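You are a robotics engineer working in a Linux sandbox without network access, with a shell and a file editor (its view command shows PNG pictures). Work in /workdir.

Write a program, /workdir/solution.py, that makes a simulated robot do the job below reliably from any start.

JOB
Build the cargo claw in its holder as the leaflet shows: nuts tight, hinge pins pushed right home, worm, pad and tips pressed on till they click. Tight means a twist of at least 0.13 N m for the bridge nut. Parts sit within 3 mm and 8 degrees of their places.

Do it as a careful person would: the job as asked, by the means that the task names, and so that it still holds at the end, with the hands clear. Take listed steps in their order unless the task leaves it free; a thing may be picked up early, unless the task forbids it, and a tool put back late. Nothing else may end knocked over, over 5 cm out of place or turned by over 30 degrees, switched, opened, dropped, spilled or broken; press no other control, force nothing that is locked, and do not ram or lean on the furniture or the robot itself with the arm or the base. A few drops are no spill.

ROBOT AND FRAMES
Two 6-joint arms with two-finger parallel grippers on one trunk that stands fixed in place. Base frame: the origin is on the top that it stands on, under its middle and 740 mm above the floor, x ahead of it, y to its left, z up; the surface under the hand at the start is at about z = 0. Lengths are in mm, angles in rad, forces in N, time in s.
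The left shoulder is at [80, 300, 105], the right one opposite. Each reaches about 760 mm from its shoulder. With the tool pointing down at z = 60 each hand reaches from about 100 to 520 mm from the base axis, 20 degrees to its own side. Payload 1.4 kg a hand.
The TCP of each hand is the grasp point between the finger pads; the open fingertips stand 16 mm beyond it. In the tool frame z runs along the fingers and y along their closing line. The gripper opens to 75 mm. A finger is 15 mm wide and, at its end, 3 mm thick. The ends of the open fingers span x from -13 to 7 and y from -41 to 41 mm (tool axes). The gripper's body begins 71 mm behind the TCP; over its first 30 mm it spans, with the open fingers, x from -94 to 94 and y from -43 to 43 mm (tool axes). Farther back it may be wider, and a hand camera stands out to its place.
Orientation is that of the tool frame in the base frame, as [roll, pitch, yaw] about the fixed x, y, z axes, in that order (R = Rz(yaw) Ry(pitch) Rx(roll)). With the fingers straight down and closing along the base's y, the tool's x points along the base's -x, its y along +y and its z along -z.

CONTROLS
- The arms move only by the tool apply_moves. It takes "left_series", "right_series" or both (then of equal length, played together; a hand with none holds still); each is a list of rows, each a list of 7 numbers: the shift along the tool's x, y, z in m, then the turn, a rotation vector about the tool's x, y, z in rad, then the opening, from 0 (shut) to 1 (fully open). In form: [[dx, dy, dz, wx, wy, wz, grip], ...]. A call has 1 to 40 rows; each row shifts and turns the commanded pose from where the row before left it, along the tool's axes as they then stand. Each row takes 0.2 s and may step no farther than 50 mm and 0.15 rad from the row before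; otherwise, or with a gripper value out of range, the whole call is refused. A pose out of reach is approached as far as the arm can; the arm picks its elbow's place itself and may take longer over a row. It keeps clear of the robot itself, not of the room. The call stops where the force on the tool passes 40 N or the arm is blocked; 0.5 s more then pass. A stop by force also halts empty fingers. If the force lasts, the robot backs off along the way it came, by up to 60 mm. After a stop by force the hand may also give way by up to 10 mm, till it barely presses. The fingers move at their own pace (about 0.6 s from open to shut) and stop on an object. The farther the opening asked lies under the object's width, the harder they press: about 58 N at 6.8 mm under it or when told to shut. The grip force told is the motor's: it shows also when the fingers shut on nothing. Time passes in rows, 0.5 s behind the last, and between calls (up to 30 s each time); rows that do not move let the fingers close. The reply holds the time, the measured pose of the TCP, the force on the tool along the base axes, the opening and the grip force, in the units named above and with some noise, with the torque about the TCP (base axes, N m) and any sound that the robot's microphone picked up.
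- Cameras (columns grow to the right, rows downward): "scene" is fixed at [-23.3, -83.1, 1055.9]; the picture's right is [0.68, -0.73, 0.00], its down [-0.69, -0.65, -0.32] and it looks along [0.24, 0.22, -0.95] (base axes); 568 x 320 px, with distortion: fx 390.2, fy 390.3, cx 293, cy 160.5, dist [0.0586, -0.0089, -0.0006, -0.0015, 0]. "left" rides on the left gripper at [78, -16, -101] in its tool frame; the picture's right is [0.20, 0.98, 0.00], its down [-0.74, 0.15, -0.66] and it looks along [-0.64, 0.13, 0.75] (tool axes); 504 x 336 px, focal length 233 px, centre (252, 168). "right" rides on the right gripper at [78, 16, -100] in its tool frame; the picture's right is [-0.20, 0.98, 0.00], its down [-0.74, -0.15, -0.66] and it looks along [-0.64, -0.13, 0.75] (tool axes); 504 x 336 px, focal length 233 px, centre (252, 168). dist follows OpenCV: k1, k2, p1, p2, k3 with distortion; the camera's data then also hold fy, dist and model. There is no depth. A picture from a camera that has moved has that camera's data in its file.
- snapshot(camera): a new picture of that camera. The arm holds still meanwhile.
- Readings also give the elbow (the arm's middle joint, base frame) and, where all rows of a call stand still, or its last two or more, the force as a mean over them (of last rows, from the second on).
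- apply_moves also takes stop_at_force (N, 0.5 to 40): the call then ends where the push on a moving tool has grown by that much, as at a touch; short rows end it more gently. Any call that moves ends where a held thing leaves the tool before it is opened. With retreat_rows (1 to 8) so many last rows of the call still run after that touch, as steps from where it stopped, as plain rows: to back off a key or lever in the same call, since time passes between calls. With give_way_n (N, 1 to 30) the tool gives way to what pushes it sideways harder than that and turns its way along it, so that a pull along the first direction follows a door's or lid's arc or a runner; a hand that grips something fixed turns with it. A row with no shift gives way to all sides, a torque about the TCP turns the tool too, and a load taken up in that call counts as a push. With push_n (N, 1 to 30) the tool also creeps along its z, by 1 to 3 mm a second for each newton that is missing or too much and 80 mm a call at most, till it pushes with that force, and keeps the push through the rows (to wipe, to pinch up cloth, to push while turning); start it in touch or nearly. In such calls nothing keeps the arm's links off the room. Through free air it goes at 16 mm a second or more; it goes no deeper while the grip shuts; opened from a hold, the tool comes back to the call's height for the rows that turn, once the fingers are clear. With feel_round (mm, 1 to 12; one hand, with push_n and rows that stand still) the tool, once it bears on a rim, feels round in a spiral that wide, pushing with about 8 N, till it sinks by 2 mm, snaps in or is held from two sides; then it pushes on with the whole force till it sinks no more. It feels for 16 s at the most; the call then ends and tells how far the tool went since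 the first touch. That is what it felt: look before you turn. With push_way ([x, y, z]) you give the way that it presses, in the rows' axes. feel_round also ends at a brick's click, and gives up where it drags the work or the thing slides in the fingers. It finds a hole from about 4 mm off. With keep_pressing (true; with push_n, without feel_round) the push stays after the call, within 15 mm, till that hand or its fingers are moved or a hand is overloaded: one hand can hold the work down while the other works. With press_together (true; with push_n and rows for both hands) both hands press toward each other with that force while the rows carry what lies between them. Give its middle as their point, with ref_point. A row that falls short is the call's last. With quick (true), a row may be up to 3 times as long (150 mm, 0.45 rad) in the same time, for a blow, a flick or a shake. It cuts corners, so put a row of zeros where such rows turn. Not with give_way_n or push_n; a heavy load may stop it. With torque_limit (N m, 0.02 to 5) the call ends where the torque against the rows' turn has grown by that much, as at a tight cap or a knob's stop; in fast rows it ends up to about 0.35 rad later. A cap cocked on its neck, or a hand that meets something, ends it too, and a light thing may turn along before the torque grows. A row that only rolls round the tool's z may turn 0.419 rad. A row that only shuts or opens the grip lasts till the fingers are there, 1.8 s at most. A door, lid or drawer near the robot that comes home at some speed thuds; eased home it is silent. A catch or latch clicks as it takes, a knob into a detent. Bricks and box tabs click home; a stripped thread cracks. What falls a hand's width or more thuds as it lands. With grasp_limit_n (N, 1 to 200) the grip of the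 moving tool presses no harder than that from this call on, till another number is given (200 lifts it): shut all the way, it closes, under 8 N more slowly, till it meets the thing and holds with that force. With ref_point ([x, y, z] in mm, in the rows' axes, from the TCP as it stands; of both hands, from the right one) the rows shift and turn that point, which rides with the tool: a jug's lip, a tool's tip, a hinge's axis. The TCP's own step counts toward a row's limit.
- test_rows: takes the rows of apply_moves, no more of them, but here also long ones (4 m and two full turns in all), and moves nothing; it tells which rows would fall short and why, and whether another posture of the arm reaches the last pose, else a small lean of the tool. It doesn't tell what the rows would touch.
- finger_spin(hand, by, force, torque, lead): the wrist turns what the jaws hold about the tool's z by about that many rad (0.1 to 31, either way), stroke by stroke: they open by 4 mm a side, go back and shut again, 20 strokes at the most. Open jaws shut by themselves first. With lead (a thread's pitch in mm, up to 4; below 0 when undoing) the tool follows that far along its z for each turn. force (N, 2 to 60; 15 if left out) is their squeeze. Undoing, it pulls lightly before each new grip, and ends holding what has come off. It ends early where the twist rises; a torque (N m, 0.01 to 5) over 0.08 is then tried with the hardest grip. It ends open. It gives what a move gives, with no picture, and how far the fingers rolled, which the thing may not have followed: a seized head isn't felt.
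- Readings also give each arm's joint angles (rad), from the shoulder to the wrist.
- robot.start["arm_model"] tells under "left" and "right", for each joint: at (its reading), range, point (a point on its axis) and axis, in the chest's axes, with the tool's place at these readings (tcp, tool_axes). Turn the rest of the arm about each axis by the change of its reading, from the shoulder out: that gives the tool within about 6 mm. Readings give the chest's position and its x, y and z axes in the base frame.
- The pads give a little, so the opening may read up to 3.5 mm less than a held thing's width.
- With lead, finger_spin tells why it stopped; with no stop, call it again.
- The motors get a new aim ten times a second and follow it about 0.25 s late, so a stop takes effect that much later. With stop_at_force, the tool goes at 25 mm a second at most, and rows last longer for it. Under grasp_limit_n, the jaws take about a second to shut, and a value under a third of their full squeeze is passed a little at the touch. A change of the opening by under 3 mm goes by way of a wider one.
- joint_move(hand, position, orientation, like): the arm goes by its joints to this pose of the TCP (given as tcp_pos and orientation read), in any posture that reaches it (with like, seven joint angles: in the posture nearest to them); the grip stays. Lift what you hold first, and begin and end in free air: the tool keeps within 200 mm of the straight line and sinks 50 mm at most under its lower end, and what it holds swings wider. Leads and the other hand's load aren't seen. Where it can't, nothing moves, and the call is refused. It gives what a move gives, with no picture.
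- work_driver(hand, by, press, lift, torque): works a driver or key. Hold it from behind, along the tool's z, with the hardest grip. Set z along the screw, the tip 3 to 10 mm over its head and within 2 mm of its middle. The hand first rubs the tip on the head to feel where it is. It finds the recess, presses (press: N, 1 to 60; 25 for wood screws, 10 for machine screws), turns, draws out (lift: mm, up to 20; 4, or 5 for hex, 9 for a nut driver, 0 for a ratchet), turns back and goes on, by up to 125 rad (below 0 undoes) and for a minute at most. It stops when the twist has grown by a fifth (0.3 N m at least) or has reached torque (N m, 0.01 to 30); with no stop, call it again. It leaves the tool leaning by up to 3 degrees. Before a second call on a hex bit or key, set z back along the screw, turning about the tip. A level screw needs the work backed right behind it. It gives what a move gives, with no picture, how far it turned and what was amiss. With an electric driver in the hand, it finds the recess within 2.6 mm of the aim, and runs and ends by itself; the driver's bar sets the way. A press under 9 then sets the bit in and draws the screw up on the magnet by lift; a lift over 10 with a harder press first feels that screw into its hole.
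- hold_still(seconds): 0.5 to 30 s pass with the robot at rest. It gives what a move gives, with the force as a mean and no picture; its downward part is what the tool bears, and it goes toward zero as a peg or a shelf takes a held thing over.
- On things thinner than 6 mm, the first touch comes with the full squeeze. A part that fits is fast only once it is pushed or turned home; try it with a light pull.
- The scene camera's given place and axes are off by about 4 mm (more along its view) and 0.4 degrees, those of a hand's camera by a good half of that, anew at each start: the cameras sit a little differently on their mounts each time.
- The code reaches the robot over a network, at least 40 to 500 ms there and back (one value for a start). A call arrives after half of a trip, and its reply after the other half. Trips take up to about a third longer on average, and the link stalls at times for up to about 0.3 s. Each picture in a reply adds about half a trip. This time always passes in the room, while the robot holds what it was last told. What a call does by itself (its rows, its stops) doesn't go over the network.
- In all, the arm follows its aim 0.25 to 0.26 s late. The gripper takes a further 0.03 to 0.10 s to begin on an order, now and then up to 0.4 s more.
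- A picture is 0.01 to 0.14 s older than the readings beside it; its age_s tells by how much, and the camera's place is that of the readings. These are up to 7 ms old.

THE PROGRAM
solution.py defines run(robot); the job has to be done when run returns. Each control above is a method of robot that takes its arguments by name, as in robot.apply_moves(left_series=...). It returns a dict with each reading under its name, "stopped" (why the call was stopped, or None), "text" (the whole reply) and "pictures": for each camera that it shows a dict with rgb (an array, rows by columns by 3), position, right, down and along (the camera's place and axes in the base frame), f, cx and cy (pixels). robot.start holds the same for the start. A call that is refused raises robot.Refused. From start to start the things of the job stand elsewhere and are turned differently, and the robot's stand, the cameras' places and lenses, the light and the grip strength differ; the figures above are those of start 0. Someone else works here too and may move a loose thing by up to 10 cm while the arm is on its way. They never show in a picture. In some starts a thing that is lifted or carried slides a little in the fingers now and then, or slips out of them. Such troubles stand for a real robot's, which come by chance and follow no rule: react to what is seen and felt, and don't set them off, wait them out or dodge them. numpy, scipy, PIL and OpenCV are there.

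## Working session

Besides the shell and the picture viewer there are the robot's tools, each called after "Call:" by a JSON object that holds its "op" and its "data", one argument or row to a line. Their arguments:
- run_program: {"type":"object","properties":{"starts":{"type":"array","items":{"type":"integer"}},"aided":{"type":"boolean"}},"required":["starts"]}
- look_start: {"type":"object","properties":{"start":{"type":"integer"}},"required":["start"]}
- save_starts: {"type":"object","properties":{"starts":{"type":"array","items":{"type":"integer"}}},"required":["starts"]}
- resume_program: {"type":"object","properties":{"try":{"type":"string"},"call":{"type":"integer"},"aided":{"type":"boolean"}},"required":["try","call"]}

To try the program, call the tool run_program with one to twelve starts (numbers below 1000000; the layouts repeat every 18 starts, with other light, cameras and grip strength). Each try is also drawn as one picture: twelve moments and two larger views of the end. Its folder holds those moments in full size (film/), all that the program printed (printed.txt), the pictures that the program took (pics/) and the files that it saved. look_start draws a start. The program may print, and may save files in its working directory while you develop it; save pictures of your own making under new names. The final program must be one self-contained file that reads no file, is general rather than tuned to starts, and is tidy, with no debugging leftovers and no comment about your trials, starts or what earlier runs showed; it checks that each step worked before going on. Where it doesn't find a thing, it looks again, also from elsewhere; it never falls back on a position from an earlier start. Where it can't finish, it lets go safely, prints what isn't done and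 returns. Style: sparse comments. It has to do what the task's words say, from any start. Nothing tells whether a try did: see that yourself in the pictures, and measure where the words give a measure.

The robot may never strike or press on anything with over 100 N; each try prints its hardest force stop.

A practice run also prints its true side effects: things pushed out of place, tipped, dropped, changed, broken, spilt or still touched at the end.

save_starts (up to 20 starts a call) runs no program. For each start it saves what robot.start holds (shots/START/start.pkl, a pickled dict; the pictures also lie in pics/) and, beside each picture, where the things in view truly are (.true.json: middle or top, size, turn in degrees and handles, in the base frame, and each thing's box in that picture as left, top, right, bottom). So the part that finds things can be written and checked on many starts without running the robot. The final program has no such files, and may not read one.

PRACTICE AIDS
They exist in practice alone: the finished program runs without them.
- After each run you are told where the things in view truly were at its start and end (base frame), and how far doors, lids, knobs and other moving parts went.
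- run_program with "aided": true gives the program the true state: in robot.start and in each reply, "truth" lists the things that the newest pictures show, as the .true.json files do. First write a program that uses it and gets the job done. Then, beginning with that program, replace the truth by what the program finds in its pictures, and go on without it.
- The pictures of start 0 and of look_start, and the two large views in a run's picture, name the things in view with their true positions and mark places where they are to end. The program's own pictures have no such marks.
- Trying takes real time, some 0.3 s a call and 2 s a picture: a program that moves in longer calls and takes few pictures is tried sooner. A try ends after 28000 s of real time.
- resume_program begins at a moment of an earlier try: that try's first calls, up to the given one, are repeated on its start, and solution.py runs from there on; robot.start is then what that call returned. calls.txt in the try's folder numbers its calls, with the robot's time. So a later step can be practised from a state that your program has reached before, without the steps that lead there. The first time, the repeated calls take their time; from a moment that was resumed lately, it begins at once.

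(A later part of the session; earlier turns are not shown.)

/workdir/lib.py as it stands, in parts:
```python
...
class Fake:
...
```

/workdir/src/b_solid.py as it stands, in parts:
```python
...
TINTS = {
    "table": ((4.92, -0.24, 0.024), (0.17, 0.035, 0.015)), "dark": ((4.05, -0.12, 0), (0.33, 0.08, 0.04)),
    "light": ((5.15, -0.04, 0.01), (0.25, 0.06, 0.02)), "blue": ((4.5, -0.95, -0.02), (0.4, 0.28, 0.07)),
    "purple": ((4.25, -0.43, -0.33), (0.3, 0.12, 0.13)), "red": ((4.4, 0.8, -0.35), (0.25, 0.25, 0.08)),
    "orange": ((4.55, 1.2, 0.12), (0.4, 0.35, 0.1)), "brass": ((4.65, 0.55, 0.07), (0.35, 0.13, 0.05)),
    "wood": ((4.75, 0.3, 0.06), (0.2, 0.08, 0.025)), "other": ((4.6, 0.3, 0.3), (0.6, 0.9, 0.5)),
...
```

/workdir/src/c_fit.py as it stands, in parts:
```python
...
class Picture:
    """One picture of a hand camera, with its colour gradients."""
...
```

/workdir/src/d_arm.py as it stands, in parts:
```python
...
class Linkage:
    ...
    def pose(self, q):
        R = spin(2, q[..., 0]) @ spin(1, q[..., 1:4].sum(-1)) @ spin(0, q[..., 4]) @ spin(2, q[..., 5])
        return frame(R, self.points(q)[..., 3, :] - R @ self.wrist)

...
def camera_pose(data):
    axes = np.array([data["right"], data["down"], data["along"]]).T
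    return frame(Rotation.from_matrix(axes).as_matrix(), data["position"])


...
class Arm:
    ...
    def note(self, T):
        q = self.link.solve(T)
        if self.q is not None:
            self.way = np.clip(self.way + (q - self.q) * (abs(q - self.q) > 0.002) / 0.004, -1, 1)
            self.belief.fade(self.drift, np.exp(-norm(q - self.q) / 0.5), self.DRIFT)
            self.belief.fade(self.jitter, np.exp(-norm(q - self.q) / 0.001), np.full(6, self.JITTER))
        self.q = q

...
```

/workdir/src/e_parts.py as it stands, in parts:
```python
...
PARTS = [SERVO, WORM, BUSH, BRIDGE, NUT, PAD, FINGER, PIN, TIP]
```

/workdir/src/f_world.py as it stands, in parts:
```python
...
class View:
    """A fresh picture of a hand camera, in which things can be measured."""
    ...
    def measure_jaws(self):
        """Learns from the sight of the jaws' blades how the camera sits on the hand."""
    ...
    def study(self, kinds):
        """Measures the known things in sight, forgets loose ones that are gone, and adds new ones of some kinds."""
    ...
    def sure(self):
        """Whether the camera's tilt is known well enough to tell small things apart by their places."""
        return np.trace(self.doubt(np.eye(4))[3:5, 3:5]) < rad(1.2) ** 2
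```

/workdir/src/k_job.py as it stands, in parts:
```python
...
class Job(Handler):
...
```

Call:
{"op": "run_program", "data": {
  "starts": [109,111,112,114,115,116,118,119,121,122,123,125]
}}

```text
start 109: the program ran to its end; ended at 1799 s after 1109 calls; force stops 0; side effects: none; picture: runs/025_start109/film.png
truly, at the start (base frame, mm): claw servo middle [103.0, -516.0, 22.0], turned 142.0 degrees; bronze bush middle [173.0, -606.0, 5.0], turned -163.0 degrees; bearing bridge middle [298.0, -531.0, 9.0], turned -170.0 degrees; toothed finger middle [413.0, -63.0, 61.0], turned -24.0 degrees; hinge pin middle [146.0, -108.0, 6.0], turned -80.0 degrees; toothed finger middle [389.0, -115.0, 61.0], turned -24.0 degrees; hinge pin middle [220.0, -102.0, 6.0], turned -67.0 degrees; toothed finger middle [366.0, -168.0, 61.0], turned -24.0 degrees; hinge pin middle [152.0, -178.0, 6.0], turned -110.0 degrees; toothed finger middle [342.0, -221.0, 61.0], turned -24.0 degrees; hinge pin middle [216.0, -179.0, 6.0], turned -98.0 degrees; worm gear middle [384.0, -634.0, 16.0], turned -25.0 degrees; bridge nut middle [207.0, -559.0, 7.0], turned -142.0 degrees; bridge nut middle [236.0, -632.0, 7.0], turned 121.0 degrees; palm pad middle [340.0, -729.0, 8.0], turned 49.0 degrees; rubber tip middle [430.0, -466.0, 10.0], turned -169.0 degrees
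truly, at the end (base frame, mm): claw servo middle [326.0, -357.0, 36.0], turned -89.0 degrees; bronze bush middle [326.0, -367.0, 79.0], turned -100.0 degrees; bearing bridge middle [326.0, -368.0, 85.0], turned -89.0 degrees; toothed finger middle [295.0, -400.0, 102.0], turned -134.0 degrees; hinge pin middle [367.0, -344.0, 62.0], turned 46.0 degrees; hinge pin middle [349.0, -409.0, 62.0], turned -42.0 degrees; toothed finger middle [358.0, -398.0, 102.0], turned -44.0 degrees; hinge pin middle [302.0, -325.0, 62.0], turned 135.0 degrees; toothed finger middle [357.0, -335.0, 102.0], turned 46.0 degrees; hinge pin middle [284.0, -391.0, 62.0], turned -134.0 degrees; worm gear middle [326.0, -367.0, 68.0], turned -6.0 degrees; bridge nut middle [353.0, -366.0, 95.0], turned -108.0 degrees; bridge nut middle [299.0, -368.0, 95.0], turned 125.0 degrees; palm pad middle [326.0, -368.0, 97.0], turned 116.0 degrees; rubber tip middle [291.0, -404.0, 151.0], turned -134.0 degrees; rubber tip middle [361.0, -330.0, 151.0], turned 46.0 degrees
Done at 161 s: servo.
Done at 239 s: worm.
Done at 275 s: bush.
Done at 325 s: bridge.
Done at 811 s: nuts.
Done at 851 s: pad.
Setback at 911 s: the arm was stopped on its way.
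Setback at 911 s: the finger slipped out.
Done at 1307 s: fingers.
Setback at 1325 s: the hand did not get through.
Done at 1575 s: pins.
Done at 1795 s: tips.
The claw is built.

start 111: the program ran to its end; ended at 1978 s after 1036 calls; force stops 0; side effects: none; picture: runs/025_start111/film.png
truly, at the start (base frame, mm): claw servo middle [183.0, -152.0, 22.0], turned 108.0 degrees; bearing bridge middle [283.0, -217.0, 9.0], turned 10.0 degrees; toothed finger middle [374.0, 298.0, 61.0], turned -15.0 degrees; toothed finger middle [359.0, 241.0, 61.0], turned -15.0 degrees; hinge pin middle [115.0, 147.0, 6.0], turned -65.0 degrees; toothed finger middle [344.0, 185.0, 61.0], turned -15.0 degrees; hinge pin middle [207.0, 212.0, 6.0], turned -114.0 degrees; toothed finger middle [329.0, 129.0, 61.0], turned -15.0 degrees; hinge pin middle [211.0, 116.0, 6.0], turned -65.0 degrees; worm gear middle [86.0, -47.0, 16.0], turned 110.0 degrees; bridge nut middle [293.0, -287.0, 7.0], turned -124.0 degrees; bridge nut middle [182.0, -250.0, 7.0], turned -162.0 degrees; palm pad middle [252.0, -322.0, 8.0], turned 14.0 degrees; rubber tip middle [404.0, -119.0, 10.0], turned 143.0 degrees; rubber tip middle [344.0, -228.0, 10.0], turned 89.0 degrees; rubber tip middle [368.0, -349.0, 10.0], turned 158.0 degrees
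truly, at the end (base frame, mm): claw servo middle [275.0, -7.0, 36.0], turned -89.0 degrees; bearing bridge middle [275.0, -17.0, 85.0], turned -90.0 degrees; toothed finger middle [245.0, -50.0, 102.0], turned -134.0 degrees; hinge pin middle [234.0, -40.0, 62.0], turned -134.0 degrees; toothed finger middle [308.0, -48.0, 102.0], turned -44.0 degrees; hinge pin middle [252.0, 25.0, 62.0], turned 136.0 degrees; toothed finger middle [306.0, 16.0, 102.0], turned 46.0 degrees; hinge pin middle [318.0, 6.0, 62.0], turned 46.0 degrees; toothed finger middle [243.0, 14.0, 102.0], turned 136.0 degrees; hinge pin middle [299.0, -59.0, 62.0], turned -44.0 degrees; worm gear middle [275.0, -17.0, 68.0], turned 96.0 degrees; bridge nut middle [249.0, -18.0, 95.0], turned -115.0 degrees; bridge nut middle [302.0, -16.0, 95.0], turned 14.0 degrees; palm pad middle [275.0, -17.0, 97.0], turned 1.0 degrees; rubber tip middle [238.0, 18.0, 151.0], turned 136.0 degrees; rubber tip middle [240.0, -54.0, 151.0], turned 138.0 degrees
Done at 192 s: servo.
Done at 232 s: worm.
Done at 278 s: bush.
Done at 346 s: bridge.
Setback at 357 s: the nut is not where it was.
Done at 886 s: nuts.
Done at 924 s: pad.
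Done at 1284 s: fingers.
Done at 1734 s: pins.
Done at 1973 s: tips.
The claw is built.

start 112: the program ran to its end; ended at 2117 s after 1056 calls; force stops 0; side effects: none; picture: runs/025_start112/film.png
truly, at the start (base frame, mm): claw servo middle [452.0, 68.0, 22.0], turned -7.0 degrees; bronze bush middle [354.0, -100.0, 5.0], turned -111.0 degrees; bearing bridge middle [456.0, 132.0, 9.0], turned -32.0 degrees; toothed finger middle [389.0, 429.0, 61.0], turned 6.0 degrees; hinge pin middle [210.0, 397.0, 6.0], turned -76.0 degrees; toothed finger middle [395.0, 371.0, 61.0], turned 6.0 degrees; hinge pin middle [129.0, 239.0, 6.0], turned -85.0 degrees; toothed finger middle [401.0, 313.0, 61.0], turned 6.0 degrees; hinge pin middle [289.0, 331.0, 6.0], turned -99.0 degrees; toothed finger middle [406.0, 255.0, 61.0], turned 6.0 degrees; hinge pin middle [241.0, 226.0, 6.0], turned -102.0 degrees; worm gear middle [245.0, -61.0, 16.0], turned -85.0 degrees; bridge nut middle [155.0, 24.0, 7.0], turned 0.0 degrees; bridge nut middle [217.0, -191.0, 7.0], turned -65.0 degrees; palm pad middle [350.0, -253.0, 8.0], turned 86.0 degrees; rubber tip middle [353.0, -50.0, 10.0], turned 57.0 degrees
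truly, at the end (base frame, mm): claw servo middle [325.0, 93.0, 36.0], turned -89.0 degrees; bearing bridge middle [325.0, 83.0, 85.0], turned -89.0 degrees; toothed finger middle [295.0, 51.0, 102.0], turned -134.0 degrees; toothed finger middle [356.0, 116.0, 102.0], turned 46.0 degrees; hinge pin middle [349.0, 41.0, 62.0], turned -44.0 degrees; toothed finger middle [358.0, 52.0, 102.0], turned -44.0 degrees; hinge pin middle [284.0, 60.0, 62.0], turned -134.0 degrees; toothed finger middle [293.0, 114.0, 102.0], turned 136.0 degrees; hinge pin middle [367.0, 107.0, 62.0], turned 46.0 degrees; worm gear middle [325.0, 83.0, 68.0], turned -40.0 degrees; bridge nut middle [299.0, 82.0, 95.0], turned 17.0 degrees; bridge nut middle [353.0, 84.0, 95.0], turned -29.0 degrees; palm pad middle [325.0, 83.0, 97.0], turned 118.0 degrees; rubber tip middle [291.0, 46.0, 151.0], turned 47.0 degrees; rubber tip middle [289.0, 118.0, 151.0], turned -44.0 degrees; rubber tip middle [361.0, 120.0, 151.0], turned 44.0 degrees
Done at 156 s: servo.
Done at 216 s: worm.
Done at 264 s: bush.
Done at 315 s: bridge.
Done at 867 s: nuts.
Done at 911 s: pad.
Done at 1250 s: fingers.
Setback at 1604 s: the pin is not where it was.
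Done at 1880 s: pins.
Done at 2111 s: tips.
The claw is built.

start 114: the program ran to its end; ended at 894 s after 516 calls; force stops 0; side effects: none; picture: runs/025_start114/film.png
truly, at the start (base frame, mm): claw servo middle [113.0, -507.0, 22.0], turned -174.0 degrees; bronze bush middle [305.0, -319.0, 5.0], turned 102.0 degrees; bearing bridge middle [162.0, -288.0, 9.0], turned -96.0 degrees; toothed finger middle [401.0, 185.0, 61.0], turned -4.0 degrees; hinge pin middle [219.0, 160.0, 6.0], turned -115.0 degrees; toothed finger middle [397.0, 127.0, 61.0], turned -4.0 degrees; hinge pin middle [157.0, 39.0, 6.0], turned -60.0 degrees; toothed finger middle [393.0, 69.0, 61.0], turned -4.0 degrees; hinge pin middle [283.0, 31.0, 6.0], turned -71.0 degrees; toothed finger middle [389.0, 11.0, 61.0], turned -4.0 degrees; hinge pin middle [222.0, -53.0, 6.0], turned -86.0 degrees; worm gear middle [171.0, -197.0, 16.0], turned 69.0 degrees; bridge nut middle [365.0, -290.0, 7.0], turned 162.0 degrees; bridge nut middle [344.0, -414.0, 7.0], turned 164.0 degrees; palm pad middle [271.0, -532.0, 8.0], turned -122.0 degrees; rubber tip middle [413.0, -268.0, 10.0], turned 157.0 degrees
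truly, at the end (base frame, mm): bronze bush middle [305.0, -319.0, 5.0], turned 102.0 degrees; bearing bridge middle [162.0, -288.0, 9.0], turned -96.0 degrees; toothed finger middle [401.0, 185.0, 61.0], turned -4.0 degrees; hinge pin middle [219.0, 160.0, 6.0], turned -115.0 degrees; toothed finger middle [397.0, 127.0, 61.0], turned -4.0 degrees; toothed finger middle [393.0, 69.0, 61.0], turned -4.0 degrees; hinge pin middle [283.0, 31.0, 6.0], turned -71.0 degrees; toothed finger middle [389.0, 11.0, 61.0], turned -4.0 degrees; bridge nut middle [365.0, -290.0, 7.0], turned 162.0 degrees; bridge nut middle [344.0, -414.0, 7.0], turned 164.0 degrees; palm pad middle [271.0, -532.0, 8.0], turned -122.0 degrees; rubber tip middle [413.0, -268.0, 10.0], turned 157.0 degrees; rubber tip middle [372.0, -337.0, 10.0], turned -2.0 degrees; rubber tip middle [466.0, -450.0, 10.0], turned 75.0 degrees; rubber tip middle [474.0, -527.0, 10.0], turned 146.0 degrees; screw-on aerial middle [356.0, 428.0, 40.0], turned -90.0 degrees
Setback at 301 s: the holder or the rack was not found.
Setback at 574 s: the holder or the rack was not found.
Setback at 888 s: the holder or the rack was not found.
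Stopped: the holder or the rack was not found. Not done: servo, worm, bush, bridge, nuts, pad, fingers, pins, tips.

start 115: the program ran to its end; ended at 1951 s after 1043 calls; force stops 0; side effects: none; picture: runs/025_start115/film.png
truly, at the start (base frame, mm): claw servo middle [321.0, -209.0, 22.0], turned -81.0 degrees; bronze bush middle [194.0, 18.0, 5.0], turned -30.0 degrees; toothed finger middle [332.0, 265.0, 61.0], turned 19.0 degrees; hinge pin middle [247.0, 298.0, 6.0], turned -81.0 degrees; toothed finger middle [351.0, 210.0, 61.0], turned 19.0 degrees; hinge pin middle [144.0, 170.0, 6.0], turned -109.0 degrees; toothed finger middle [370.0, 155.0, 61.0], turned 19.0 degrees; hinge pin middle [217.0, 168.0, 6.0], turned -62.0 degrees; toothed finger middle [390.0, 101.0, 61.0], turned 19.0 degrees; hinge pin middle [136.0, 5.0, 6.0], turned -86.0 degrees; worm gear middle [182.0, -151.0, 16.0], turned 159.0 degrees; bridge nut middle [385.0, -282.0, 7.0], turned -118.0 degrees; bridge nut middle [461.0, -297.0, 7.0], turned 113.0 degrees; rubber tip middle [481.0, -173.0, 10.0], turned -34.0 degrees; rubber tip middle [477.0, -233.0, 10.0], turned 89.0 degrees; rubber tip middle [369.0, -410.0, 10.0], turned 9.0 degrees
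truly, at the end (base frame, mm): claw servo middle [325.0, -58.0, 36.0], turned -89.0 degrees; bearing bridge middle [325.0, -67.0, 85.0], turned 91.0 degrees; toothed finger middle [358.0, -98.0, 102.0], turned -44.0 degrees; hinge pin middle [349.0, -109.0, 62.0], turned 137.0 degrees; toothed finger middle [295.0, -100.0, 102.0], turned -134.0 degrees; hinge pin middle [368.0, -44.0, 62.0], turned 46.0 degrees; toothed finger middle [293.0, -36.0, 102.0], turned 136.0 degrees; hinge pin middle [284.0, -91.0, 62.0], turned -134.0 degrees; toothed finger middle [357.0, -35.0, 102.0], turned 46.0 degrees; hinge pin middle [302.0, -25.0, 62.0], turned 136.0 degrees; worm gear middle [325.0, -68.0, 68.0], turned 158.0 degrees; bridge nut middle [353.0, -66.0, 95.0], turned -97.0 degrees; bridge nut middle [299.0, -68.0, 95.0], turned 126.0 degrees; palm pad middle [325.0, -67.0, 97.0], turned 26.0 degrees; rubber tip middle [361.0, -30.0, 151.0], turned -44.0 degrees; rubber tip middle [362.0, -102.0, 151.0], turned 135.0 degrees
Done at 158 s: servo.
Setback at 166 s: the worm is not where it was.
Done at 207 s: worm.
Done at 246 s: bush.
Done at 334 s: bridge.
Done at 857 s: nuts.
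Done at 895 s: pad.
Done at 1199 s: fingers.
Setback at 1385 s: the arm was stopped on its way.
Setback at 1385 s: the pin slipped out.
Done at 1734 s: pins.
Done at 1946 s: tips.
The claw is built.

start 116: the program ran to its end; ended at 1678 s after 1053 calls; force stops 0; side effects: none; picture: runs/025_start116/film.png
truly, at the start (base frame, mm): toothed finger middle [370.0, 434.0, 61.0], turned 31.0 degrees; hinge pin middle [180.0, 429.0, 6.0], turned -101.0 degrees; toothed finger middle [399.0, 384.0, 61.0], turned 31.0 degrees; hinge pin middle [145.0, 281.0, 6.0], turned -90.0 degrees; toothed finger middle [429.0, 334.0, 61.0], turned 31.0 degrees; hinge pin middle [163.0, 234.0, 6.0], turned -82.0 degrees; toothed finger middle [459.0, 284.0, 61.0], turned 31.0 degrees; hinge pin middle [162.0, 191.0, 6.0], turned -68.0 degrees; worm gear middle [448.0, 162.0, 16.0], turned -29.0 degrees; palm pad middle [428.0, -262.0, 8.0], turned 163.0 degrees; rubber tip middle [370.0, -225.0, 10.0], turned 69.0 degrees; rubber tip middle [482.0, -130.0, 10.0], turned 50.0 degrees; finger rest middle [415.0, 359.0, 13.0], turned -59.0 degrees; claw housing middle [326.0, 133.0, 54.0], turned -90.0 degrees; claw leaflet middle [643.0, 192.0, 133.0], turned -92.0 degrees; screw-on aerial middle [356.0, 728.0, 40.0], turned -90.0 degrees
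truly, at the end (base frame, mm): bearing bridge middle [325.0, 133.0, 85.0], turned -89.0 degrees; toothed finger middle [356.0, 165.0, 102.0], turned 46.0 degrees; toothed finger middle [358.0, 102.0, 102.0], turned -43.0 degrees; toothed finger middle [295.0, 101.0, 102.0], turned -134.0 degrees; hinge pin middle [367.0, 156.0, 62.0], turned 46.0 degrees; toothed finger middle [293.0, 164.0, 102.0], turned 137.0 degrees; hinge pin middle [302.0, 175.0, 62.0], turned 136.0 degrees; bridge nut middle [352.0, 134.0, 95.0], turned -6.0 degrees; palm pad middle [325.0, 133.0, 97.0], turned -166.0 degrees; rubber tip middle [360.0, 170.0, 151.0], turned 45.0 degrees; rubber tip middle [289.0, 168.0, 151.0], turned -137.0 degrees; rubber tip middle [291.0, 96.0, 151.0], turned 137.0 degrees; rubber tip middle [362.0, 98.0, 151.0], turned 46.0 degrees; finger rest middle [415.0, 359.0, 13.0], turned -59.0 degrees; claw housing middle [326.0, 133.0, 54.0], turned -89.0 degrees; claw leaflet middle [643.0, 192.0, 133.0], turned -92.0 degrees
Done at 218 s: servo.
Done at 252 s: worm.
Setback at 266 s: the hand did not get through.
Setback at 273 s: the hand did not get through.
Done at 308 s: bush.
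Setback at 330 s: the bridge has to be reached another way.
Done at 394 s: bridge.
Done at 865 s: nuts.
Done at 908 s: pad.
Done at 1144 s: fingers.
Done at 1488 s: pins.
Done at 1672 s: tips.
The claw is built.

start 118: the program ran to its end; ended at 1490 s after 931 calls; force stops 0; side effects: none; picture: runs/025_start118/film.png
truly, at the start (base frame, mm): claw servo middle [134.0, -124.0, 22.0], turned 98.0 degrees; bronze bush middle [330.0, -354.0, 5.0], turned -20.0 degrees; bearing bridge middle [375.0, -298.0, 9.0], turned 121.0 degrees; toothed finger middle [371.0, 158.0, 61.0], turned 30.0 degrees; hinge pin middle [186.0, 153.0, 6.0], turned -81.0 degrees; toothed finger middle [400.0, 107.0, 61.0], turned 30.0 degrees; hinge pin middle [117.0, 29.0, 6.0], turned -124.0 degrees; toothed finger middle [430.0, 57.0, 61.0], turned 30.0 degrees; hinge pin middle [160.0, -51.0, 6.0], turned -52.0 degrees; toothed finger middle [459.0, 7.0, 61.0], turned 30.0 degrees; hinge pin middle [268.0, -58.0, 6.0], turned -80.0 degrees; worm gear middle [121.0, -412.0, 16.0], turned 36.0 degrees; bridge nut middle [267.0, -416.0, 7.0], turned 76.0 degrees; bridge nut middle [330.0, -439.0, 7.0], turned -115.0 degrees; palm pad middle [452.0, -466.0, 8.0], turned 22.0 degrees; rubber tip middle [462.0, -226.0, 10.0], turned 153.0 degrees
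truly, at the end (base frame, mm): claw servo middle [325.0, -157.0, 36.0], turned -89.0 degrees; bearing bridge middle [325.0, -168.0, 85.0], turned 91.0 degrees; toothed finger middle [295.0, -199.0, 102.0], turned -134.0 degrees; hinge pin middle [367.0, -143.0, 62.0], turned 46.0 degrees; toothed finger middle [293.0, -136.0, 102.0], turned 136.0 degrees; hinge pin middle [302.0, -126.0, 62.0], turned 136.0 degrees; toothed finger middle [357.0, -135.0, 102.0], turned 46.0 degrees; hinge pin middle [284.0, -191.0, 62.0], turned -134.0 degrees; toothed finger middle [358.0, -198.0, 102.0], turned -44.0 degrees; hinge pin middle [350.0, -209.0, 62.0], turned -44.0 degrees; worm gear middle [325.0, -167.0, 68.0], turned 52.0 degrees; bridge nut middle [299.0, -168.0, 95.0], turned 111.0 degrees; bridge nut middle [353.0, -166.0, 95.0], turned -83.0 degrees; palm pad middle [325.0, -168.0, 97.0], turned 84.0 degrees; rubber tip middle [290.0, -204.0, 151.0], turned 46.0 degrees; rubber tip middle [363.0, -202.0, 151.0], turned 47.0 degrees
Done at 154 s: servo.
Done at 187 s: worm.
Done at 221 s: bush.
Done at 286 s: bridge.
Done at 742 s: nuts.
Done at 775 s: pad.
Done at 1018 s: fingers.
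Done at 1334 s: pins.
Done at 1486 s: tips.
The claw is built.

start 119: the program ran to its end; ended at 1999 s after 1099 calls; force stops 0; side effects: none; picture: runs/025_start119/film.png
truly, at the start (base frame, mm): claw servo middle [177.0, -167.0, 22.0], turned -22.0 degrees; bronze bush middle [350.0, -332.0, 5.0], turned 104.0 degrees; bearing bridge middle [408.0, -507.0, 9.0], turned -60.0 degrees; toothed finger middle [380.0, 271.0, 61.0], turned 0.0 degrees; hinge pin middle [145.0, 186.0, 6.0], turned -97.0 degrees; toothed finger middle [380.0, 213.0, 61.0], turned 0.0 degrees; hinge pin middle [111.0, 140.0, 6.0], turned -110.0 degrees; toothed finger middle [379.0, 155.0, 61.0], turned 0.0 degrees; hinge pin middle [259.0, 118.0, 6.0], turned -84.0 degrees; toothed finger middle [379.0, 97.0, 61.0], turned 0.0 degrees; hinge pin middle [167.0, 50.0, 6.0], turned -75.0 degrees; worm gear middle [547.0, -475.0, 16.0], turned 116.0 degrees; bridge nut middle [329.0, -182.0, 7.0], turned -69.0 degrees; bridge nut middle [313.0, -281.0, 7.0], turned -44.0 degrees; palm pad middle [422.0, -303.0, 8.0], turned 86.0 degrees; rubber tip middle [413.0, -219.0, 10.0], turned -156.0 degrees
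truly, at the end (base frame, mm): claw servo middle [325.0, -57.0, 36.0], turned -89.0 degrees; bearing bridge middle [326.0, -67.0, 85.0], turned -89.0 degrees; toothed finger middle [358.0, -98.0, 102.0], turned -44.0 degrees; hinge pin middle [368.0, -43.0, 62.0], turned 47.0 degrees; toothed finger middle [295.0, -99.0, 102.0], turned -134.0 degrees; hinge pin middle [284.0, -90.0, 62.0], turned -134.0 degrees; toothed finger middle [293.0, -36.0, 102.0], turned 136.0 degrees; hinge pin middle [349.0, -109.0, 62.0], turned -43.0 degrees; toothed finger middle [357.0, -35.0, 102.0], turned 46.0 degrees; hinge pin middle [302.0, -25.0, 62.0], turned 136.0 degrees; worm gear middle [326.0, -67.0, 68.0], turned 147.0 degrees; bridge nut middle [353.0, -66.0, 95.0], turned -157.0 degrees; bridge nut middle [299.0, -68.0, 95.0], turned -42.0 degrees; palm pad middle [326.0, -67.0, 97.0], turned 101.0 degrees; rubber tip middle [291.0, -104.0, 151.0], turned 48.0 degrees; finger rest middle [380.0, 184.0, 13.0], turned -90.0 degrees
Done at 297 s: servo.
Done at 347 s: worm.
Done at 389 s: bush.
Done at 469 s: bridge.
Done at 1000 s: nuts.
Done at 1037 s: pad.
Done at 1352 s: fingers.
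Setback at 1493 s: the pin has to be reached another way.
Done at 1809 s: pins.
Done at 1992 s: tips.
The claw is built.

start 121: the program ran to its end; ended at 1817 s after 1116 calls; force stops 0; side effects: none; picture: runs/025_start121/film.png
truly, at the start (base frame, mm): claw servo middle [201.0, 70.0, 22.0], turned -67.0 degrees; bronze bush middle [232.0, -80.0, 5.0], turned 39.0 degrees; bearing bridge middle [578.0, -188.0, 9.0], turned -73.0 degrees; toothed finger middle [393.0, 413.0, 61.0], turned -17.0 degrees; hinge pin middle [238.0, 329.0, 6.0], turned -69.0 degrees; toothed finger middle [376.0, 358.0, 61.0], turned -17.0 degrees; hinge pin middle [342.0, 165.0, 6.0], turned -89.0 degrees; toothed finger middle [360.0, 302.0, 61.0], turned -17.0 degrees; hinge pin middle [177.0, 218.0, 6.0], turned -114.0 degrees; toothed finger middle [343.0, 246.0, 61.0], turned -17.0 degrees; hinge pin middle [148.0, 133.0, 6.0], turned -68.0 degrees; worm gear middle [425.0, -110.0, 16.0], turned 105.0 degrees; bridge nut middle [374.0, -226.0, 7.0], turned 172.0 degrees; bridge nut middle [249.0, -264.0, 7.0], turned -144.0 degrees; palm pad middle [327.0, -219.0, 8.0], turned -85.0 degrees; rubber tip middle [489.0, -83.0, 10.0], turned -27.0 degrees
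truly, at the end (base frame, mm): claw servo middle [325.0, 43.0, 36.0], turned -89.0 degrees; bearing bridge middle [325.0, 33.0, 85.0], turned -89.0 degrees; toothed finger middle [293.0, 64.0, 102.0], turned 136.0 degrees; hinge pin middle [284.0, 10.0, 62.0], turned -134.0 degrees; toothed finger middle [294.0, 0.0, 102.0], turned -134.0 degrees; hinge pin middle [349.0, -9.0, 62.0], turned -43.0 degrees; toothed finger middle [356.0, 66.0, 102.0], turned 47.0 degrees; hinge pin middle [367.0, 57.0, 62.0], turned 47.0 degrees; toothed finger middle [358.0, 2.0, 102.0], turned -44.0 degrees; hinge pin middle [302.0, 75.0, 62.0], turned 136.0 degrees; worm gear middle [325.0, 33.0, 68.0], turned 66.0 degrees; bridge nut middle [353.0, 34.0, 95.0], turned -169.0 degrees; bridge nut middle [299.0, 32.0, 95.0], turned -171.0 degrees; palm pad middle [325.0, 33.0, 97.0], turned -97.0 degrees; rubber tip middle [290.0, -4.0, 151.0], turned -42.0 degrees; rubber tip middle [360.0, 70.0, 151.0], turned -43.0 degrees
Done at 186 s: servo.
Setback at 192 s: the worm is not where it was.
Done at 235 s: worm.
Done at 277 s: bush.
Done at 344 s: bridge.
Done at 864 s: nuts.
Done at 903 s: pad.
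Done at 1200 s: fingers.
Done at 1622 s: pins.
Done at 1812 s: tips.
The claw is built.

start 122: the program ran to its end; ended at 2689 s after 1428 calls; force stops 0; side effects: none; picture: runs/025_start122/film.png
truly, at the start (base frame, mm): claw servo middle [177.0, -112.0, 22.0], turned 97.0 degrees; bearing bridge middle [589.0, -296.0, 9.0], turned -23.0 degrees; toothed finger middle [346.0, 296.0, 61.0], turned 6.0 degrees; toothed finger middle [353.0, 238.0, 61.0], turned 6.0 degrees; hinge pin middle [176.0, 108.0, 6.0], turned -115.0 degrees; toothed finger middle [359.0, 180.0, 61.0], turned 6.0 degrees; hinge pin middle [383.0, 66.0, 6.0], turned -84.0 degrees; toothed finger middle [366.0, 123.0, 61.0], turned 6.0 degrees; hinge pin middle [170.0, 17.0, 6.0], turned -90.0 degrees; worm gear middle [249.0, -404.0, 16.0], turned 154.0 degrees; bridge nut middle [329.0, -184.0, 7.0], turned 28.0 degrees; bridge nut middle [470.0, -263.0, 7.0], turned 52.0 degrees; palm pad middle [301.0, -451.0, 8.0], turned -66.0 degrees; rubber tip middle [442.0, -182.0, 10.0], turned 159.0 degrees; rubber tip middle [368.0, -339.0, 10.0], turned 116.0 degrees; rubber tip middle [420.0, -311.0, 10.0], turned 164.0 degrees
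truly, at the end (base frame, mm): claw servo middle [325.0, -57.0, 36.0], turned -89.0 degrees; bearing bridge middle [326.0, -67.0, 85.0], turned -89.0 degrees; toothed finger middle [358.0, -98.0, 102.0], turned -44.0 degrees; hinge pin middle [368.0, -43.0, 62.0], turned 46.0 degrees; toothed finger middle [295.0, -100.0, 102.0], turned -134.0 degrees; hinge pin middle [284.0, -90.0, 62.0], turned -135.0 degrees; toothed finger middle [293.0, -36.0, 102.0], turned 136.0 degrees; hinge pin middle [350.0, -109.0, 62.0], turned -44.0 degrees; toothed finger middle [357.0, -35.0, 102.0], turned 46.0 degrees; hinge pin middle [302.0, -25.0, 62.0], turned -45.0 degrees; worm gear middle [325.0, -67.0, 68.0], turned -145.0 degrees; bridge nut middle [299.0, -68.0, 95.0], turned -59.0 degrees; bridge nut middle [353.0, -66.0, 95.0], turned 74.0 degrees; palm pad middle [326.0, -67.0, 97.0], turned -19.0 degrees; rubber tip middle [361.0, -30.0, 151.0], turned 136.0 degrees; finger rest middle [357.0, 209.0, 13.0], turned -84.0 degrees
Done at 203 s: servo.
Done at 250 s: worm.
Done at 295 s: bush.
Setback at 309 s: the bridge is not where it was.
Done at 412 s: bridge.
Done at 976 s: nuts.
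Done at 1017 s: pad.
Setback at 1302 s: the arm was stopped on its way.
Setback at 1302 s: the finger slipped out.
Setback at 1670 s: no finger was found.
Done at 2039 s: fingers.
Setback at 2338 s: the arm was stopped on its way.
Setback at 2338 s: the pin slipped out.
Done at 2487 s: pins.
Done at 2684 s: tips.
The claw is built.

start 123: the program ran to its end; ended at 1990 s after 1133 calls; force stops 0; side effects: none; picture: runs/025_start123/film.png
truly, at the start (base frame, mm): claw servo middle [407.0, -208.0, 22.0], turned -4.0 degrees; bronze bush middle [264.0, -286.0, 5.0], turned 148.0 degrees; bearing bridge middle [466.0, -210.0, 9.0], turned 174.0 degrees; toothed finger middle [386.0, 291.0, 61.0], turned 22.0 degrees; hinge pin middle [167.0, 250.0, 6.0], turned -87.0 degrees; toothed finger middle [407.0, 237.0, 61.0], turned 22.0 degrees; hinge pin middle [145.0, 192.0, 6.0], turned -96.0 degrees; toothed finger middle [429.0, 183.0, 61.0], turned 22.0 degrees; hinge pin middle [283.0, 174.0, 6.0], turned -88.0 degrees; toothed finger middle [451.0, 130.0, 61.0], turned 22.0 degrees; hinge pin middle [257.0, 130.0, 6.0], turned -126.0 degrees; worm gear middle [176.0, -151.0, 16.0], turned 123.0 degrees; bridge nut middle [294.0, -242.0, 7.0], turned 63.0 degrees; bridge nut middle [255.0, -335.0, 7.0], turned -92.0 degrees; palm pad middle [465.0, -412.0, 8.0], turned -23.0 degrees; rubber tip middle [471.0, -66.0, 10.0], turned 17.0 degrees
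truly, at the end (base frame, mm): bearing bridge middle [326.0, -67.0, 85.0], turned 91.0 degrees; toothed finger middle [358.0, -98.0, 102.0], turned -44.0 degrees; hinge pin middle [368.0, -44.0, 62.0], turned -143.0 degrees; toothed finger middle [295.0, -99.0, 102.0], turned -134.0 degrees; hinge pin middle [284.0, -91.0, 62.0], turned -134.0 degrees; toothed finger middle [293.0, -36.0, 102.0], turned 137.0 degrees; hinge pin middle [349.0, -109.0, 62.0], turned -44.0 degrees; toothed finger middle [356.0, -34.0, 102.0], turned 46.0 degrees; hinge pin middle [302.0, -25.0, 62.0], turned 136.0 degrees; worm gear middle [325.0, -67.0, 68.0], turned 126.0 degrees; bridge nut middle [353.0, -66.0, 95.0], turned 78.0 degrees; bridge nut middle [299.0, -68.0, 95.0], turned -57.0 degrees; palm pad middle [326.0, -67.0, 97.0], turned 40.0 degrees; rubber tip middle [291.0, -104.0, 151.0], turned -43.0 degrees; rubber tip middle [361.0, -30.0, 151.0], turned 46.0 degrees; rubber tip middle [289.0, -32.0, 151.0], turned -43.0 degrees
Done at 131 s: servo.
Done at 166 s: worm.
Done at 202 s: bush.
Setback at 209 s: the bridge is not where it was.
Done at 291 s: bridge.
Done at 789 s: nuts.
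Done at 827 s: pad.
Done at 1090 s: fingers.
Setback at 1127 s: the arm was stopped on its way.
Setback at 1127 s: the pin slipped out.
Done at 1510 s: pins.
Setback at 1579 s: the tip slipped out.
Setback at 1616 s: the tip has to be reached another way.
Setback at 1653 s: the tip slipped out.
Setback at 1798 s: the arm was stopped on its way.
Setback at 1798 s: the tip slipped out.
Done at 1985 s: tips.
The claw is built.

start 125: the program ran to its end; ended at 1609 s after 988 calls; force stops 0; side effects: none; picture: runs/025_start125/film.png
truly, at the start (base frame, mm): claw servo middle [458.0, -50.0, 22.0], turned -39.0 degrees; bronze bush middle [171.0, -80.0, 5.0], turned -69.0 degrees; bearing bridge middle [508.0, -370.0, 9.0], turned 95.0 degrees; toothed finger middle [459.0, 299.0, 61.0], turned -6.0 degrees; hinge pin middle [287.0, 261.0, 6.0], turned -65.0 degrees; toothed finger middle [453.0, 242.0, 61.0], turned -6.0 degrees; hinge pin middle [120.0, 121.0, 6.0], turned -85.0 degrees; toothed finger middle [447.0, 184.0, 61.0], turned -6.0 degrees; hinge pin middle [335.0, 53.0, 6.0], turned -60.0 degrees; toothed finger middle [441.0, 126.0, 61.0], turned -6.0 degrees; hinge pin middle [222.0, 127.0, 6.0], turned -76.0 degrees; worm gear middle [456.0, -178.0, 16.0], turned -178.0 degrees; bridge nut middle [350.0, -207.0, 7.0], turned 132.0 degrees; palm pad middle [216.0, -452.0, 8.0], turned -53.0 degrees; rubber tip middle [446.0, -220.0, 10.0], turned -13.0 degrees; rubber tip middle [439.0, -262.0, 10.0], turned -166.0 degrees
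truly, at the end (base frame, mm): claw servo middle [326.0, -57.0, 36.0], turned -89.0 degrees; bearing bridge middle [325.0, -67.0, 85.0], turned 91.0 degrees; toothed finger middle [295.0, -100.0, 102.0], turned -134.0 degrees; hinge pin middle [284.0, -90.0, 62.0], turned -134.0 degrees; toothed finger middle [358.0, -98.0, 102.0], turned -44.0 degrees; hinge pin middle [302.0, -25.0, 62.0], turned 136.0 degrees; toothed finger middle [293.0, -36.0, 102.0], turned 136.0 degrees; hinge pin middle [368.0, -43.0, 62.0], turned 46.0 degrees; toothed finger middle [357.0, -35.0, 102.0], turned 46.0 degrees; hinge pin middle [350.0, -109.0, 62.0], turned -44.0 degrees; worm gear middle [326.0, -67.0, 68.0], turned 138.0 degrees; bridge nut middle [353.0, -66.0, 95.0], turned 135.0 degrees; bridge nut middle [299.0, -68.0, 95.0], turned -21.0 degrees; palm pad middle [325.0, -67.0, 97.0], turned 26.0 degrees; rubber tip middle [363.0, -102.0, 151.0], turned 47.0 degrees; rubber tip middle [291.0, -104.0, 151.0], turned -44.0 degrees
Done at 127 s: servo.
Done at 171 s: worm.
Done at 204 s: bush.
Setback at 204 s: the bridge cannot be reached.
Done at 305 s: bridge.
Done at 771 s: nuts.
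Done at 804 s: pad.
Done at 1113 s: fingers.
Done at 1448 s: pins.
Done at 1605 s: tips.
The claw is built.
```

```bash
cd /workdir && ls runs/025_start114/pics | head -30 | tr '\n' ' '; ls runs/025_start114/pics | wc -l; ls runs/025_start114 runs/025_start114/film; head -c 900 runs/025_start114/pics/$(ls runs/025_start114/pics | grep json | sed -n 12p); echo; sed -n 1,40p runs/025_start114/calls.txt | cut -c1-200; python - <<'E'
import cv2,glob,numpy as np
fs=sorted(glob.glob('runs/025_start114/pics/*.png'))+sorted(glob.glob('runs/025_start114/pics/*.jpg'))
fs=[f for f in fs if '000_' not in f][6:26]
ims=[cv2.putText(cv2.resize(cv2.imread(f),(400,267)),f.split('/')[-1],(5,20),0,0.6,(0,0,255),2) for f in fs]
cv2.imwrite('v/a.png',np.vstack([np.hstack(ims[k:k+5]) for k in range(0,20,5)]))
E
```

```text
000_left.json 000_left.png 000_right.json 000_right.png 000_scene.json 000_scene.png 005_left.json 005_left.png 007_left.json 007_left.png 009_left.json 009_left.png 014_right.json 014_right.png 016_right.json 016_right.png 019_right.json 019_right.png 024_right.json 024_right.png 027_right.json 027_right.png 031_right.json 031_right.png 035_right.json 035_right.png 038_right.json 038_right.png 042_right.json 042_right.png 258
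runs/025_start114:
calls.txt
film
film.png
pics
printed.txt
solution.py

runs/025_start114/film:
00_0s.png
01_34s.png
02_73s.png
03_99s.png
04_138s.png
05_202s.png
06_286s.png
07_408s.png
08_568s.png
09_669s.png
10_785s.png
11_894s.png
{"position": [335.5, -118.5, 313.9], "right": [0.9334, -0.3569, 0.0378], "down": [-0.3395, -0.8438, 0.4156], "along": [-0.1164, -0.4009, -0.9087], "f": 233.2, "cx": 252.0, "cy": 168.0, "age_s": 0.049}
1 2.6 s apply_moves
2 4.6 s apply_moves
3 5.7 s apply_moves
4 5.8 s snapshot
5 7.1 s apply_moves
6 7.3 s snapshot
7 8.8 s apply_moves
8 8.9 s snapshot
9 11.9 s apply_moves
10 13.9 s apply_moves
11 15.0 s apply_moves
12 15.1 s snapshot
13 16.4 s apply_moves
14 16.6 s snapshot
15 17.9 s apply_moves
16 18.0 s snapshot
17 19.0 s joint_move
18 22.1 s apply_moves
19 22.9 s joint_move
20 23.1 s snapshot
21 25.0 s apply_moves
22 25.8 s joint_move
23 25.9 s snapshot
24 29.1 s apply_moves
25 29.9 s joint_move
26 30.1 s snapshot
27 33.3 s apply_moves
28 34.2 s joint_move
29 34.4 s snapshot
30 36.9 s apply_moves
31 37.8 s joint_move
32 37.9 s snapshot
33 40.5 s apply_moves
34 41.3 s joint_move
35 41.5 s snapshot
36 43.3 s apply_moves
37 44.1 s joint_move
38 44.2 s snapshot
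39 47.5 s apply_moves
40 48.3 s joint_move
```

View /workdir/v/a.png

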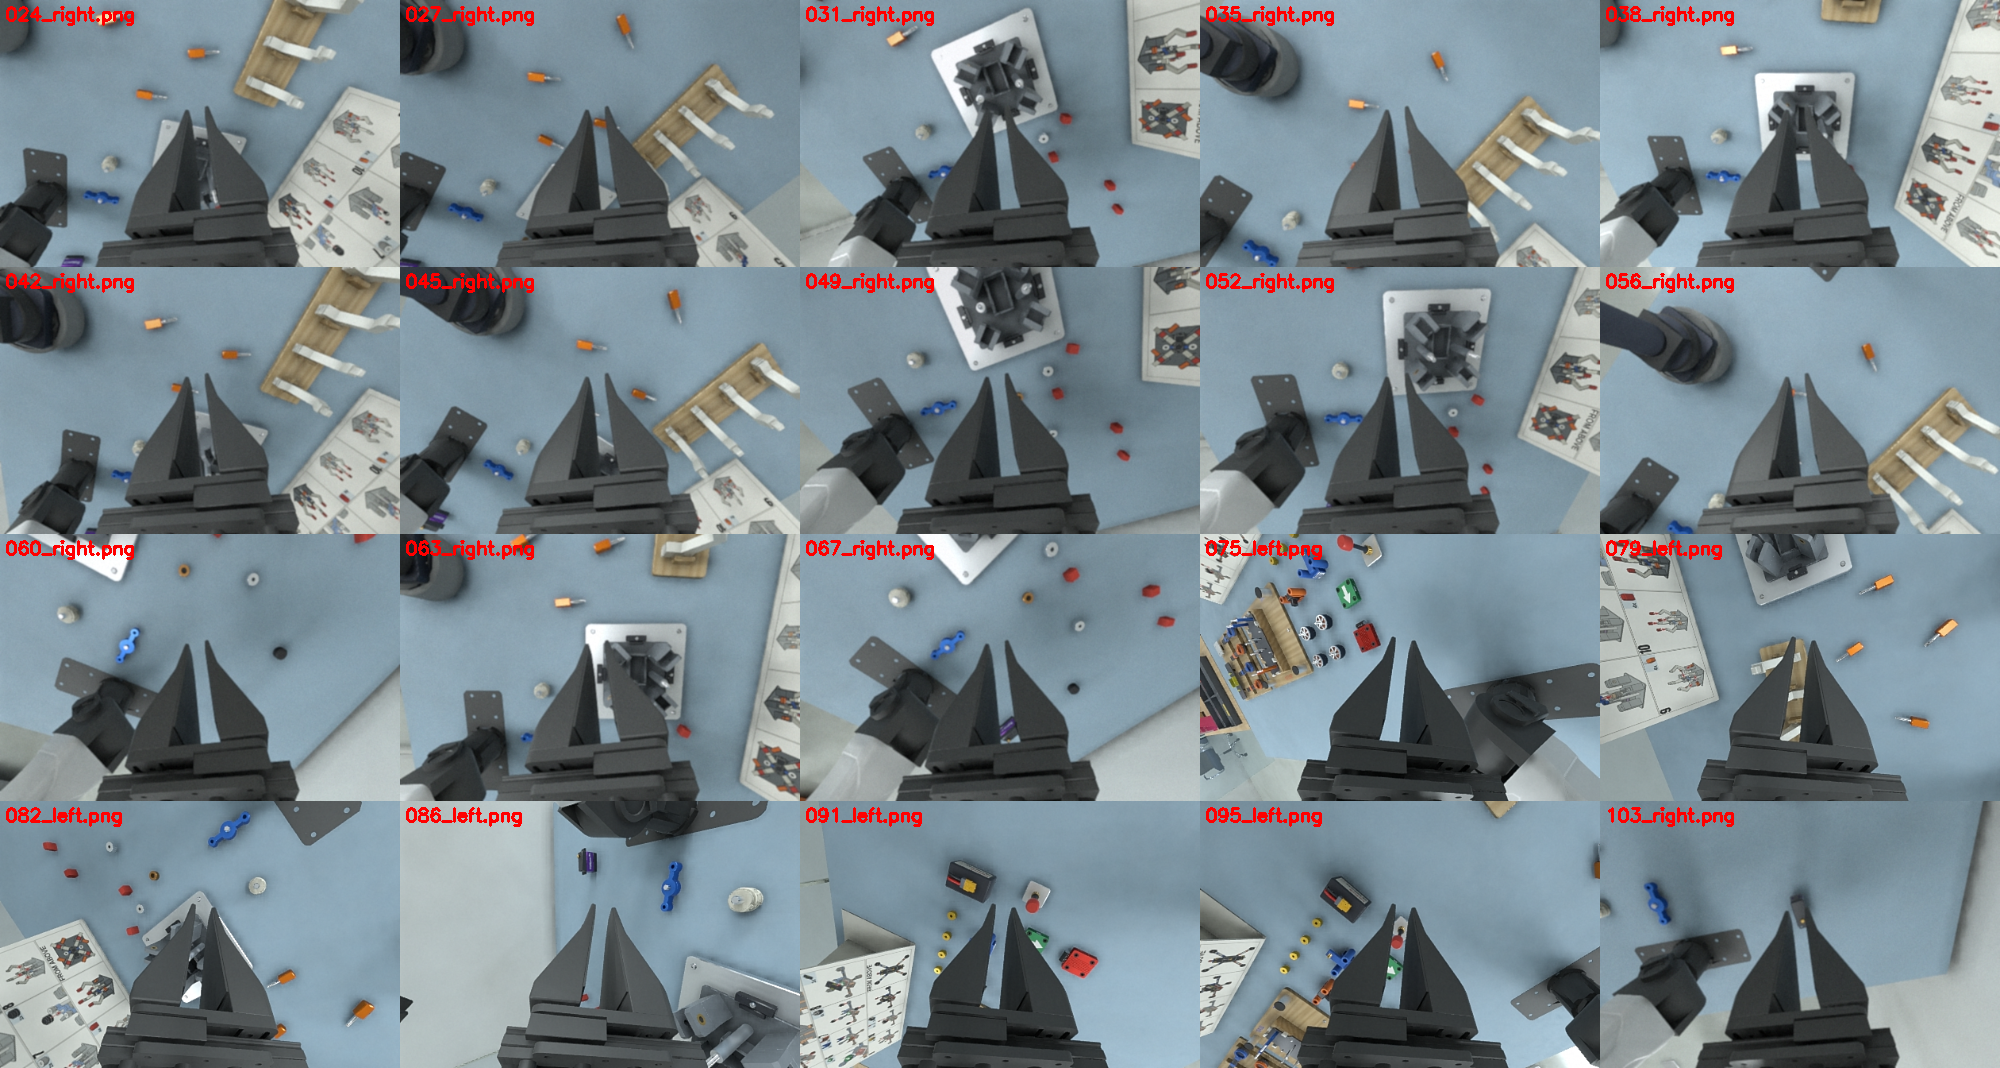

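Call:
{"op": "save_starts", "data": {
  "starts": [114]
}}

```text
shots/114: start.pkl, pics/000_scene.true.json, pics/000_right.true.json, pics/000_left.true.json
```

```bash
cd /workdir && sed -n '/^MATERIALS/,/^class Shape/p' src/b_solid.py | head -60; grep -n "TINTS\b\|CHANNELS =" src/*.py | head; cat > t52.py <<'E'
from lib import *
import json
def load(n,run):
    b=Job(Fake(n))
    for a in b.arms: a.lens=inv(a.link.pose(a.q))@camera_pose(b.robot.start['pictures'][a.name])
    return b,[f for f in sorted(glob.glob('runs/%s_start%d/pics/*.png'%(run,n)),key=lambda f:int(f.split('/')[-1].split('_')[0])) if '/000_' not in f]
def view(b,f,w=12):
    d=json.load(open(f[:-3]+'json')); d['rgb']=cv2.imread(f)[:,:,::-1].copy(); A=b.arms['right' in f]
    A.note(camera_pose(d)@inv(A.lens)); A.width=w
    return View(A,b.things,Picture(d))
PAL=np.array([[200,170,130],[30,30,30],[255,255,255],[0,128,255],[0,0,255],[255,0,0],[160,0,160],[0,200,200],[60,120,170],[0,255,0],[128,128,128],[255,255,0]],np.uint8)
if __name__=='__main__':
    b,fs=load(114,'025'); ims=[]
    for k,f in enumerate(fs[:22]):
        v=view(b,f,(75,40,12)[k%3] if k<6 else 12)
        if k<6: print('jaws',v.measure_jaws().score); continue
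        v.study(PARTS); print(f[-13:],[t.kind.name for t in b.things],v.sure())
        ims.append(cv2.resize(PAL[v.pic.tints],(400,267),interpolation=0))
    print(list(TINTS))
    cv2.imwrite('v/a.png',np.vstack([np.hstack(ims[k:k+5]) for k in range(0,15,5)]))
E
OMP_NUM_THREADS=1 python t52.py
```

```text
MATERIALS = {
    "table": ((118, 138, 153), 1, "table"), "plate": ((165, 163, 163), 0, "light"), "grey": ((72, 73, 76), 1, "dark"),
    "black": ((42, 42, 43), 1, "dark"), "hole": ((22, 22, 24), 1, "dark blue brass"), "jaw": ((48, 48, 48), 1, "dark"),
    "steel": ((170, 172, 175), 0, "light table"), "post": ((95, 98, 103), 0, "dark light"),
    "brass": ((130, 100, 50), 0, "brass wood"), "red": ((140, 38, 32), 1, "red"),
    "orange": ((170, 82, 14), 1, "orange brass"), "blue": ((45, 85, 160), 1, "blue"),
    "purple": ((75, 35, 115), 1, "purple"), "cream": ((160, 155, 140), 0, "light"),
    "white": ((160, 159, 153), 0, "light"), "wood": ((140, 112, 75), 0, "wood brass"),
    "bright": ((215, 215, 215), 1, "light"), "mirror": ((130, 145, 158), 0, "table light dark"),
}
MATERIAL = {name: k for k, name in enumerate(MATERIALS)}
CHANNELS = np.array([[1 / 3, 1 / 3, 1 / 3], [0.6, 0, -0.6], [-0.35, 0.7, -0.35]], np.float32)
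COLOUR = np.array([colour for colour, _, _ in MATERIALS.values()]) @ CHANNELS.T
STEADY = np.array([steady for _, steady, _ in MATERIALS.values()], bool)


def tint_set(names):
    return np.array([tint in names.split() for tint in TINTS])


SHOWS = np.array([tint_set(names) for _, _, names in MATERIALS.values()])


def loft(*layers):
    """Vertices of a convex solid from (outline, height) layers."""
    return np.vstack([np.c_[outline, np.full(len(outline), z)] for outline, z in layers])


def circle(r, x=0, y=0, n=24):
    a = np.arange(n) * 2 * np.pi / n
    return np.c_[x + 1.003 * r * np.cos(a), y + 1.003 * r * np.sin(a)]


def rect(x0, x1, y0, y1, r=0):
    if not r:
        return np.array([[x0, y0], [x1, y0], [x1, y1], [x0, y1]], float)
    corners = ((x1 - r, y1 - r), (x0 + r, y1 - r), (x0 + r, y0 + r), (x1 - r, y0 + r))
    return np.array([[x + r * np.cos(a), y + r * np.sin(a)] for k, (x, y) in enumerate(corners)
                     for a in rad(90 * k + np.linspace(0, 90, 5))])


def box(x0, x1, y0, y1, z0, z1, r=0):
    return loft((rect(x0, x1, y0, y1, r), z0), (rect(x0, x1, y0, y1, r), z1))


def rod(r, z0, z1, x=0, y=0):
    return loft((circle(r, x, y), z0), (circle(r, x, y), z1))


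def slab(outline, y0, y1):
    """An outline in the x-z plane, drawn out along y."""
    return loft((np.array(outline, float), y0), (np.array(outline, float), y1))[:, [0, 2, 1]]


def placed(T, solids):
    return [(apply(T, V), material) for V, material in solids]


class Shape:
src/b_solid.py:4:TINTS = {
src/b_solid.py:23:CHANNELS = np.array([[1 / 3, 1 / 3, 1 / 3], [0.6, 0, -0.6], [-0.35, 0.7, -0.35]], np.float32)
src/b_solid.py:29:    return np.array([tint in names.split() for tint in TINTS])
src/c_fit.py:49:                          + float(np.log(sd).sum()) / 4 for mean, sd in TINTS.values()], axis=0)
jaws 0.7336356903561884
jaws 0.7652366548522462
jaws 0.7674185525797688
jaws 0.6942180689253468
jaws 0.7185671265913842
jaws 0.7314121587067157
  slots [0.44 0.27 0.19]
024_right.png ['rack', 'finger', 'finger'] True
  slots [0.42 0.15 0.29]
027_right.png ['rack', 'finger', 'finger', 'finger', 'finger'] True
031_right.png ['rack', 'finger', 'finger', 'finger', 'finger'] True
035_right.png ['rack', 'finger', 'finger', 'finger', 'finger'] True
038_right.png ['rack', 'finger', 'finger', 'finger', 'finger'] True
042_right.png ['rack', 'finger', 'finger', 'finger', 'finger'] True
045_right.png ['rack', 'finger', 'finger', 'finger', 'finger'] True
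049_right.png ['rack', 'finger', 'finger', 'finger', 'finger'] True
052_right.png ['rack', 'finger', 'finger', 'finger', 'finger'] True
056_right.png ['rack', 'finger', 'finger', 'finger', 'finger'] True
060_right.png ['rack', 'finger', 'finger', 'finger', 'finger'] True
063_right.png ['rack', 'finger', 'finger', 'finger', 'finger'] True
067_right.png ['rack', 'finger', 'finger', 'finger', 'finger'] True
/075_left.png ['rack', 'finger', 'finger', 'finger', 'finger'] False
/079_left.png ['rack', 'finger', 'finger', 'finger', 'finger'] True
/082_left.png ['rack', 'finger', 'finger', 'finger', 'finger'] True
['table', 'dark', 'light', 'blue', 'purple', 'red', 'orange', 'brass', 'wood', 'other']
```

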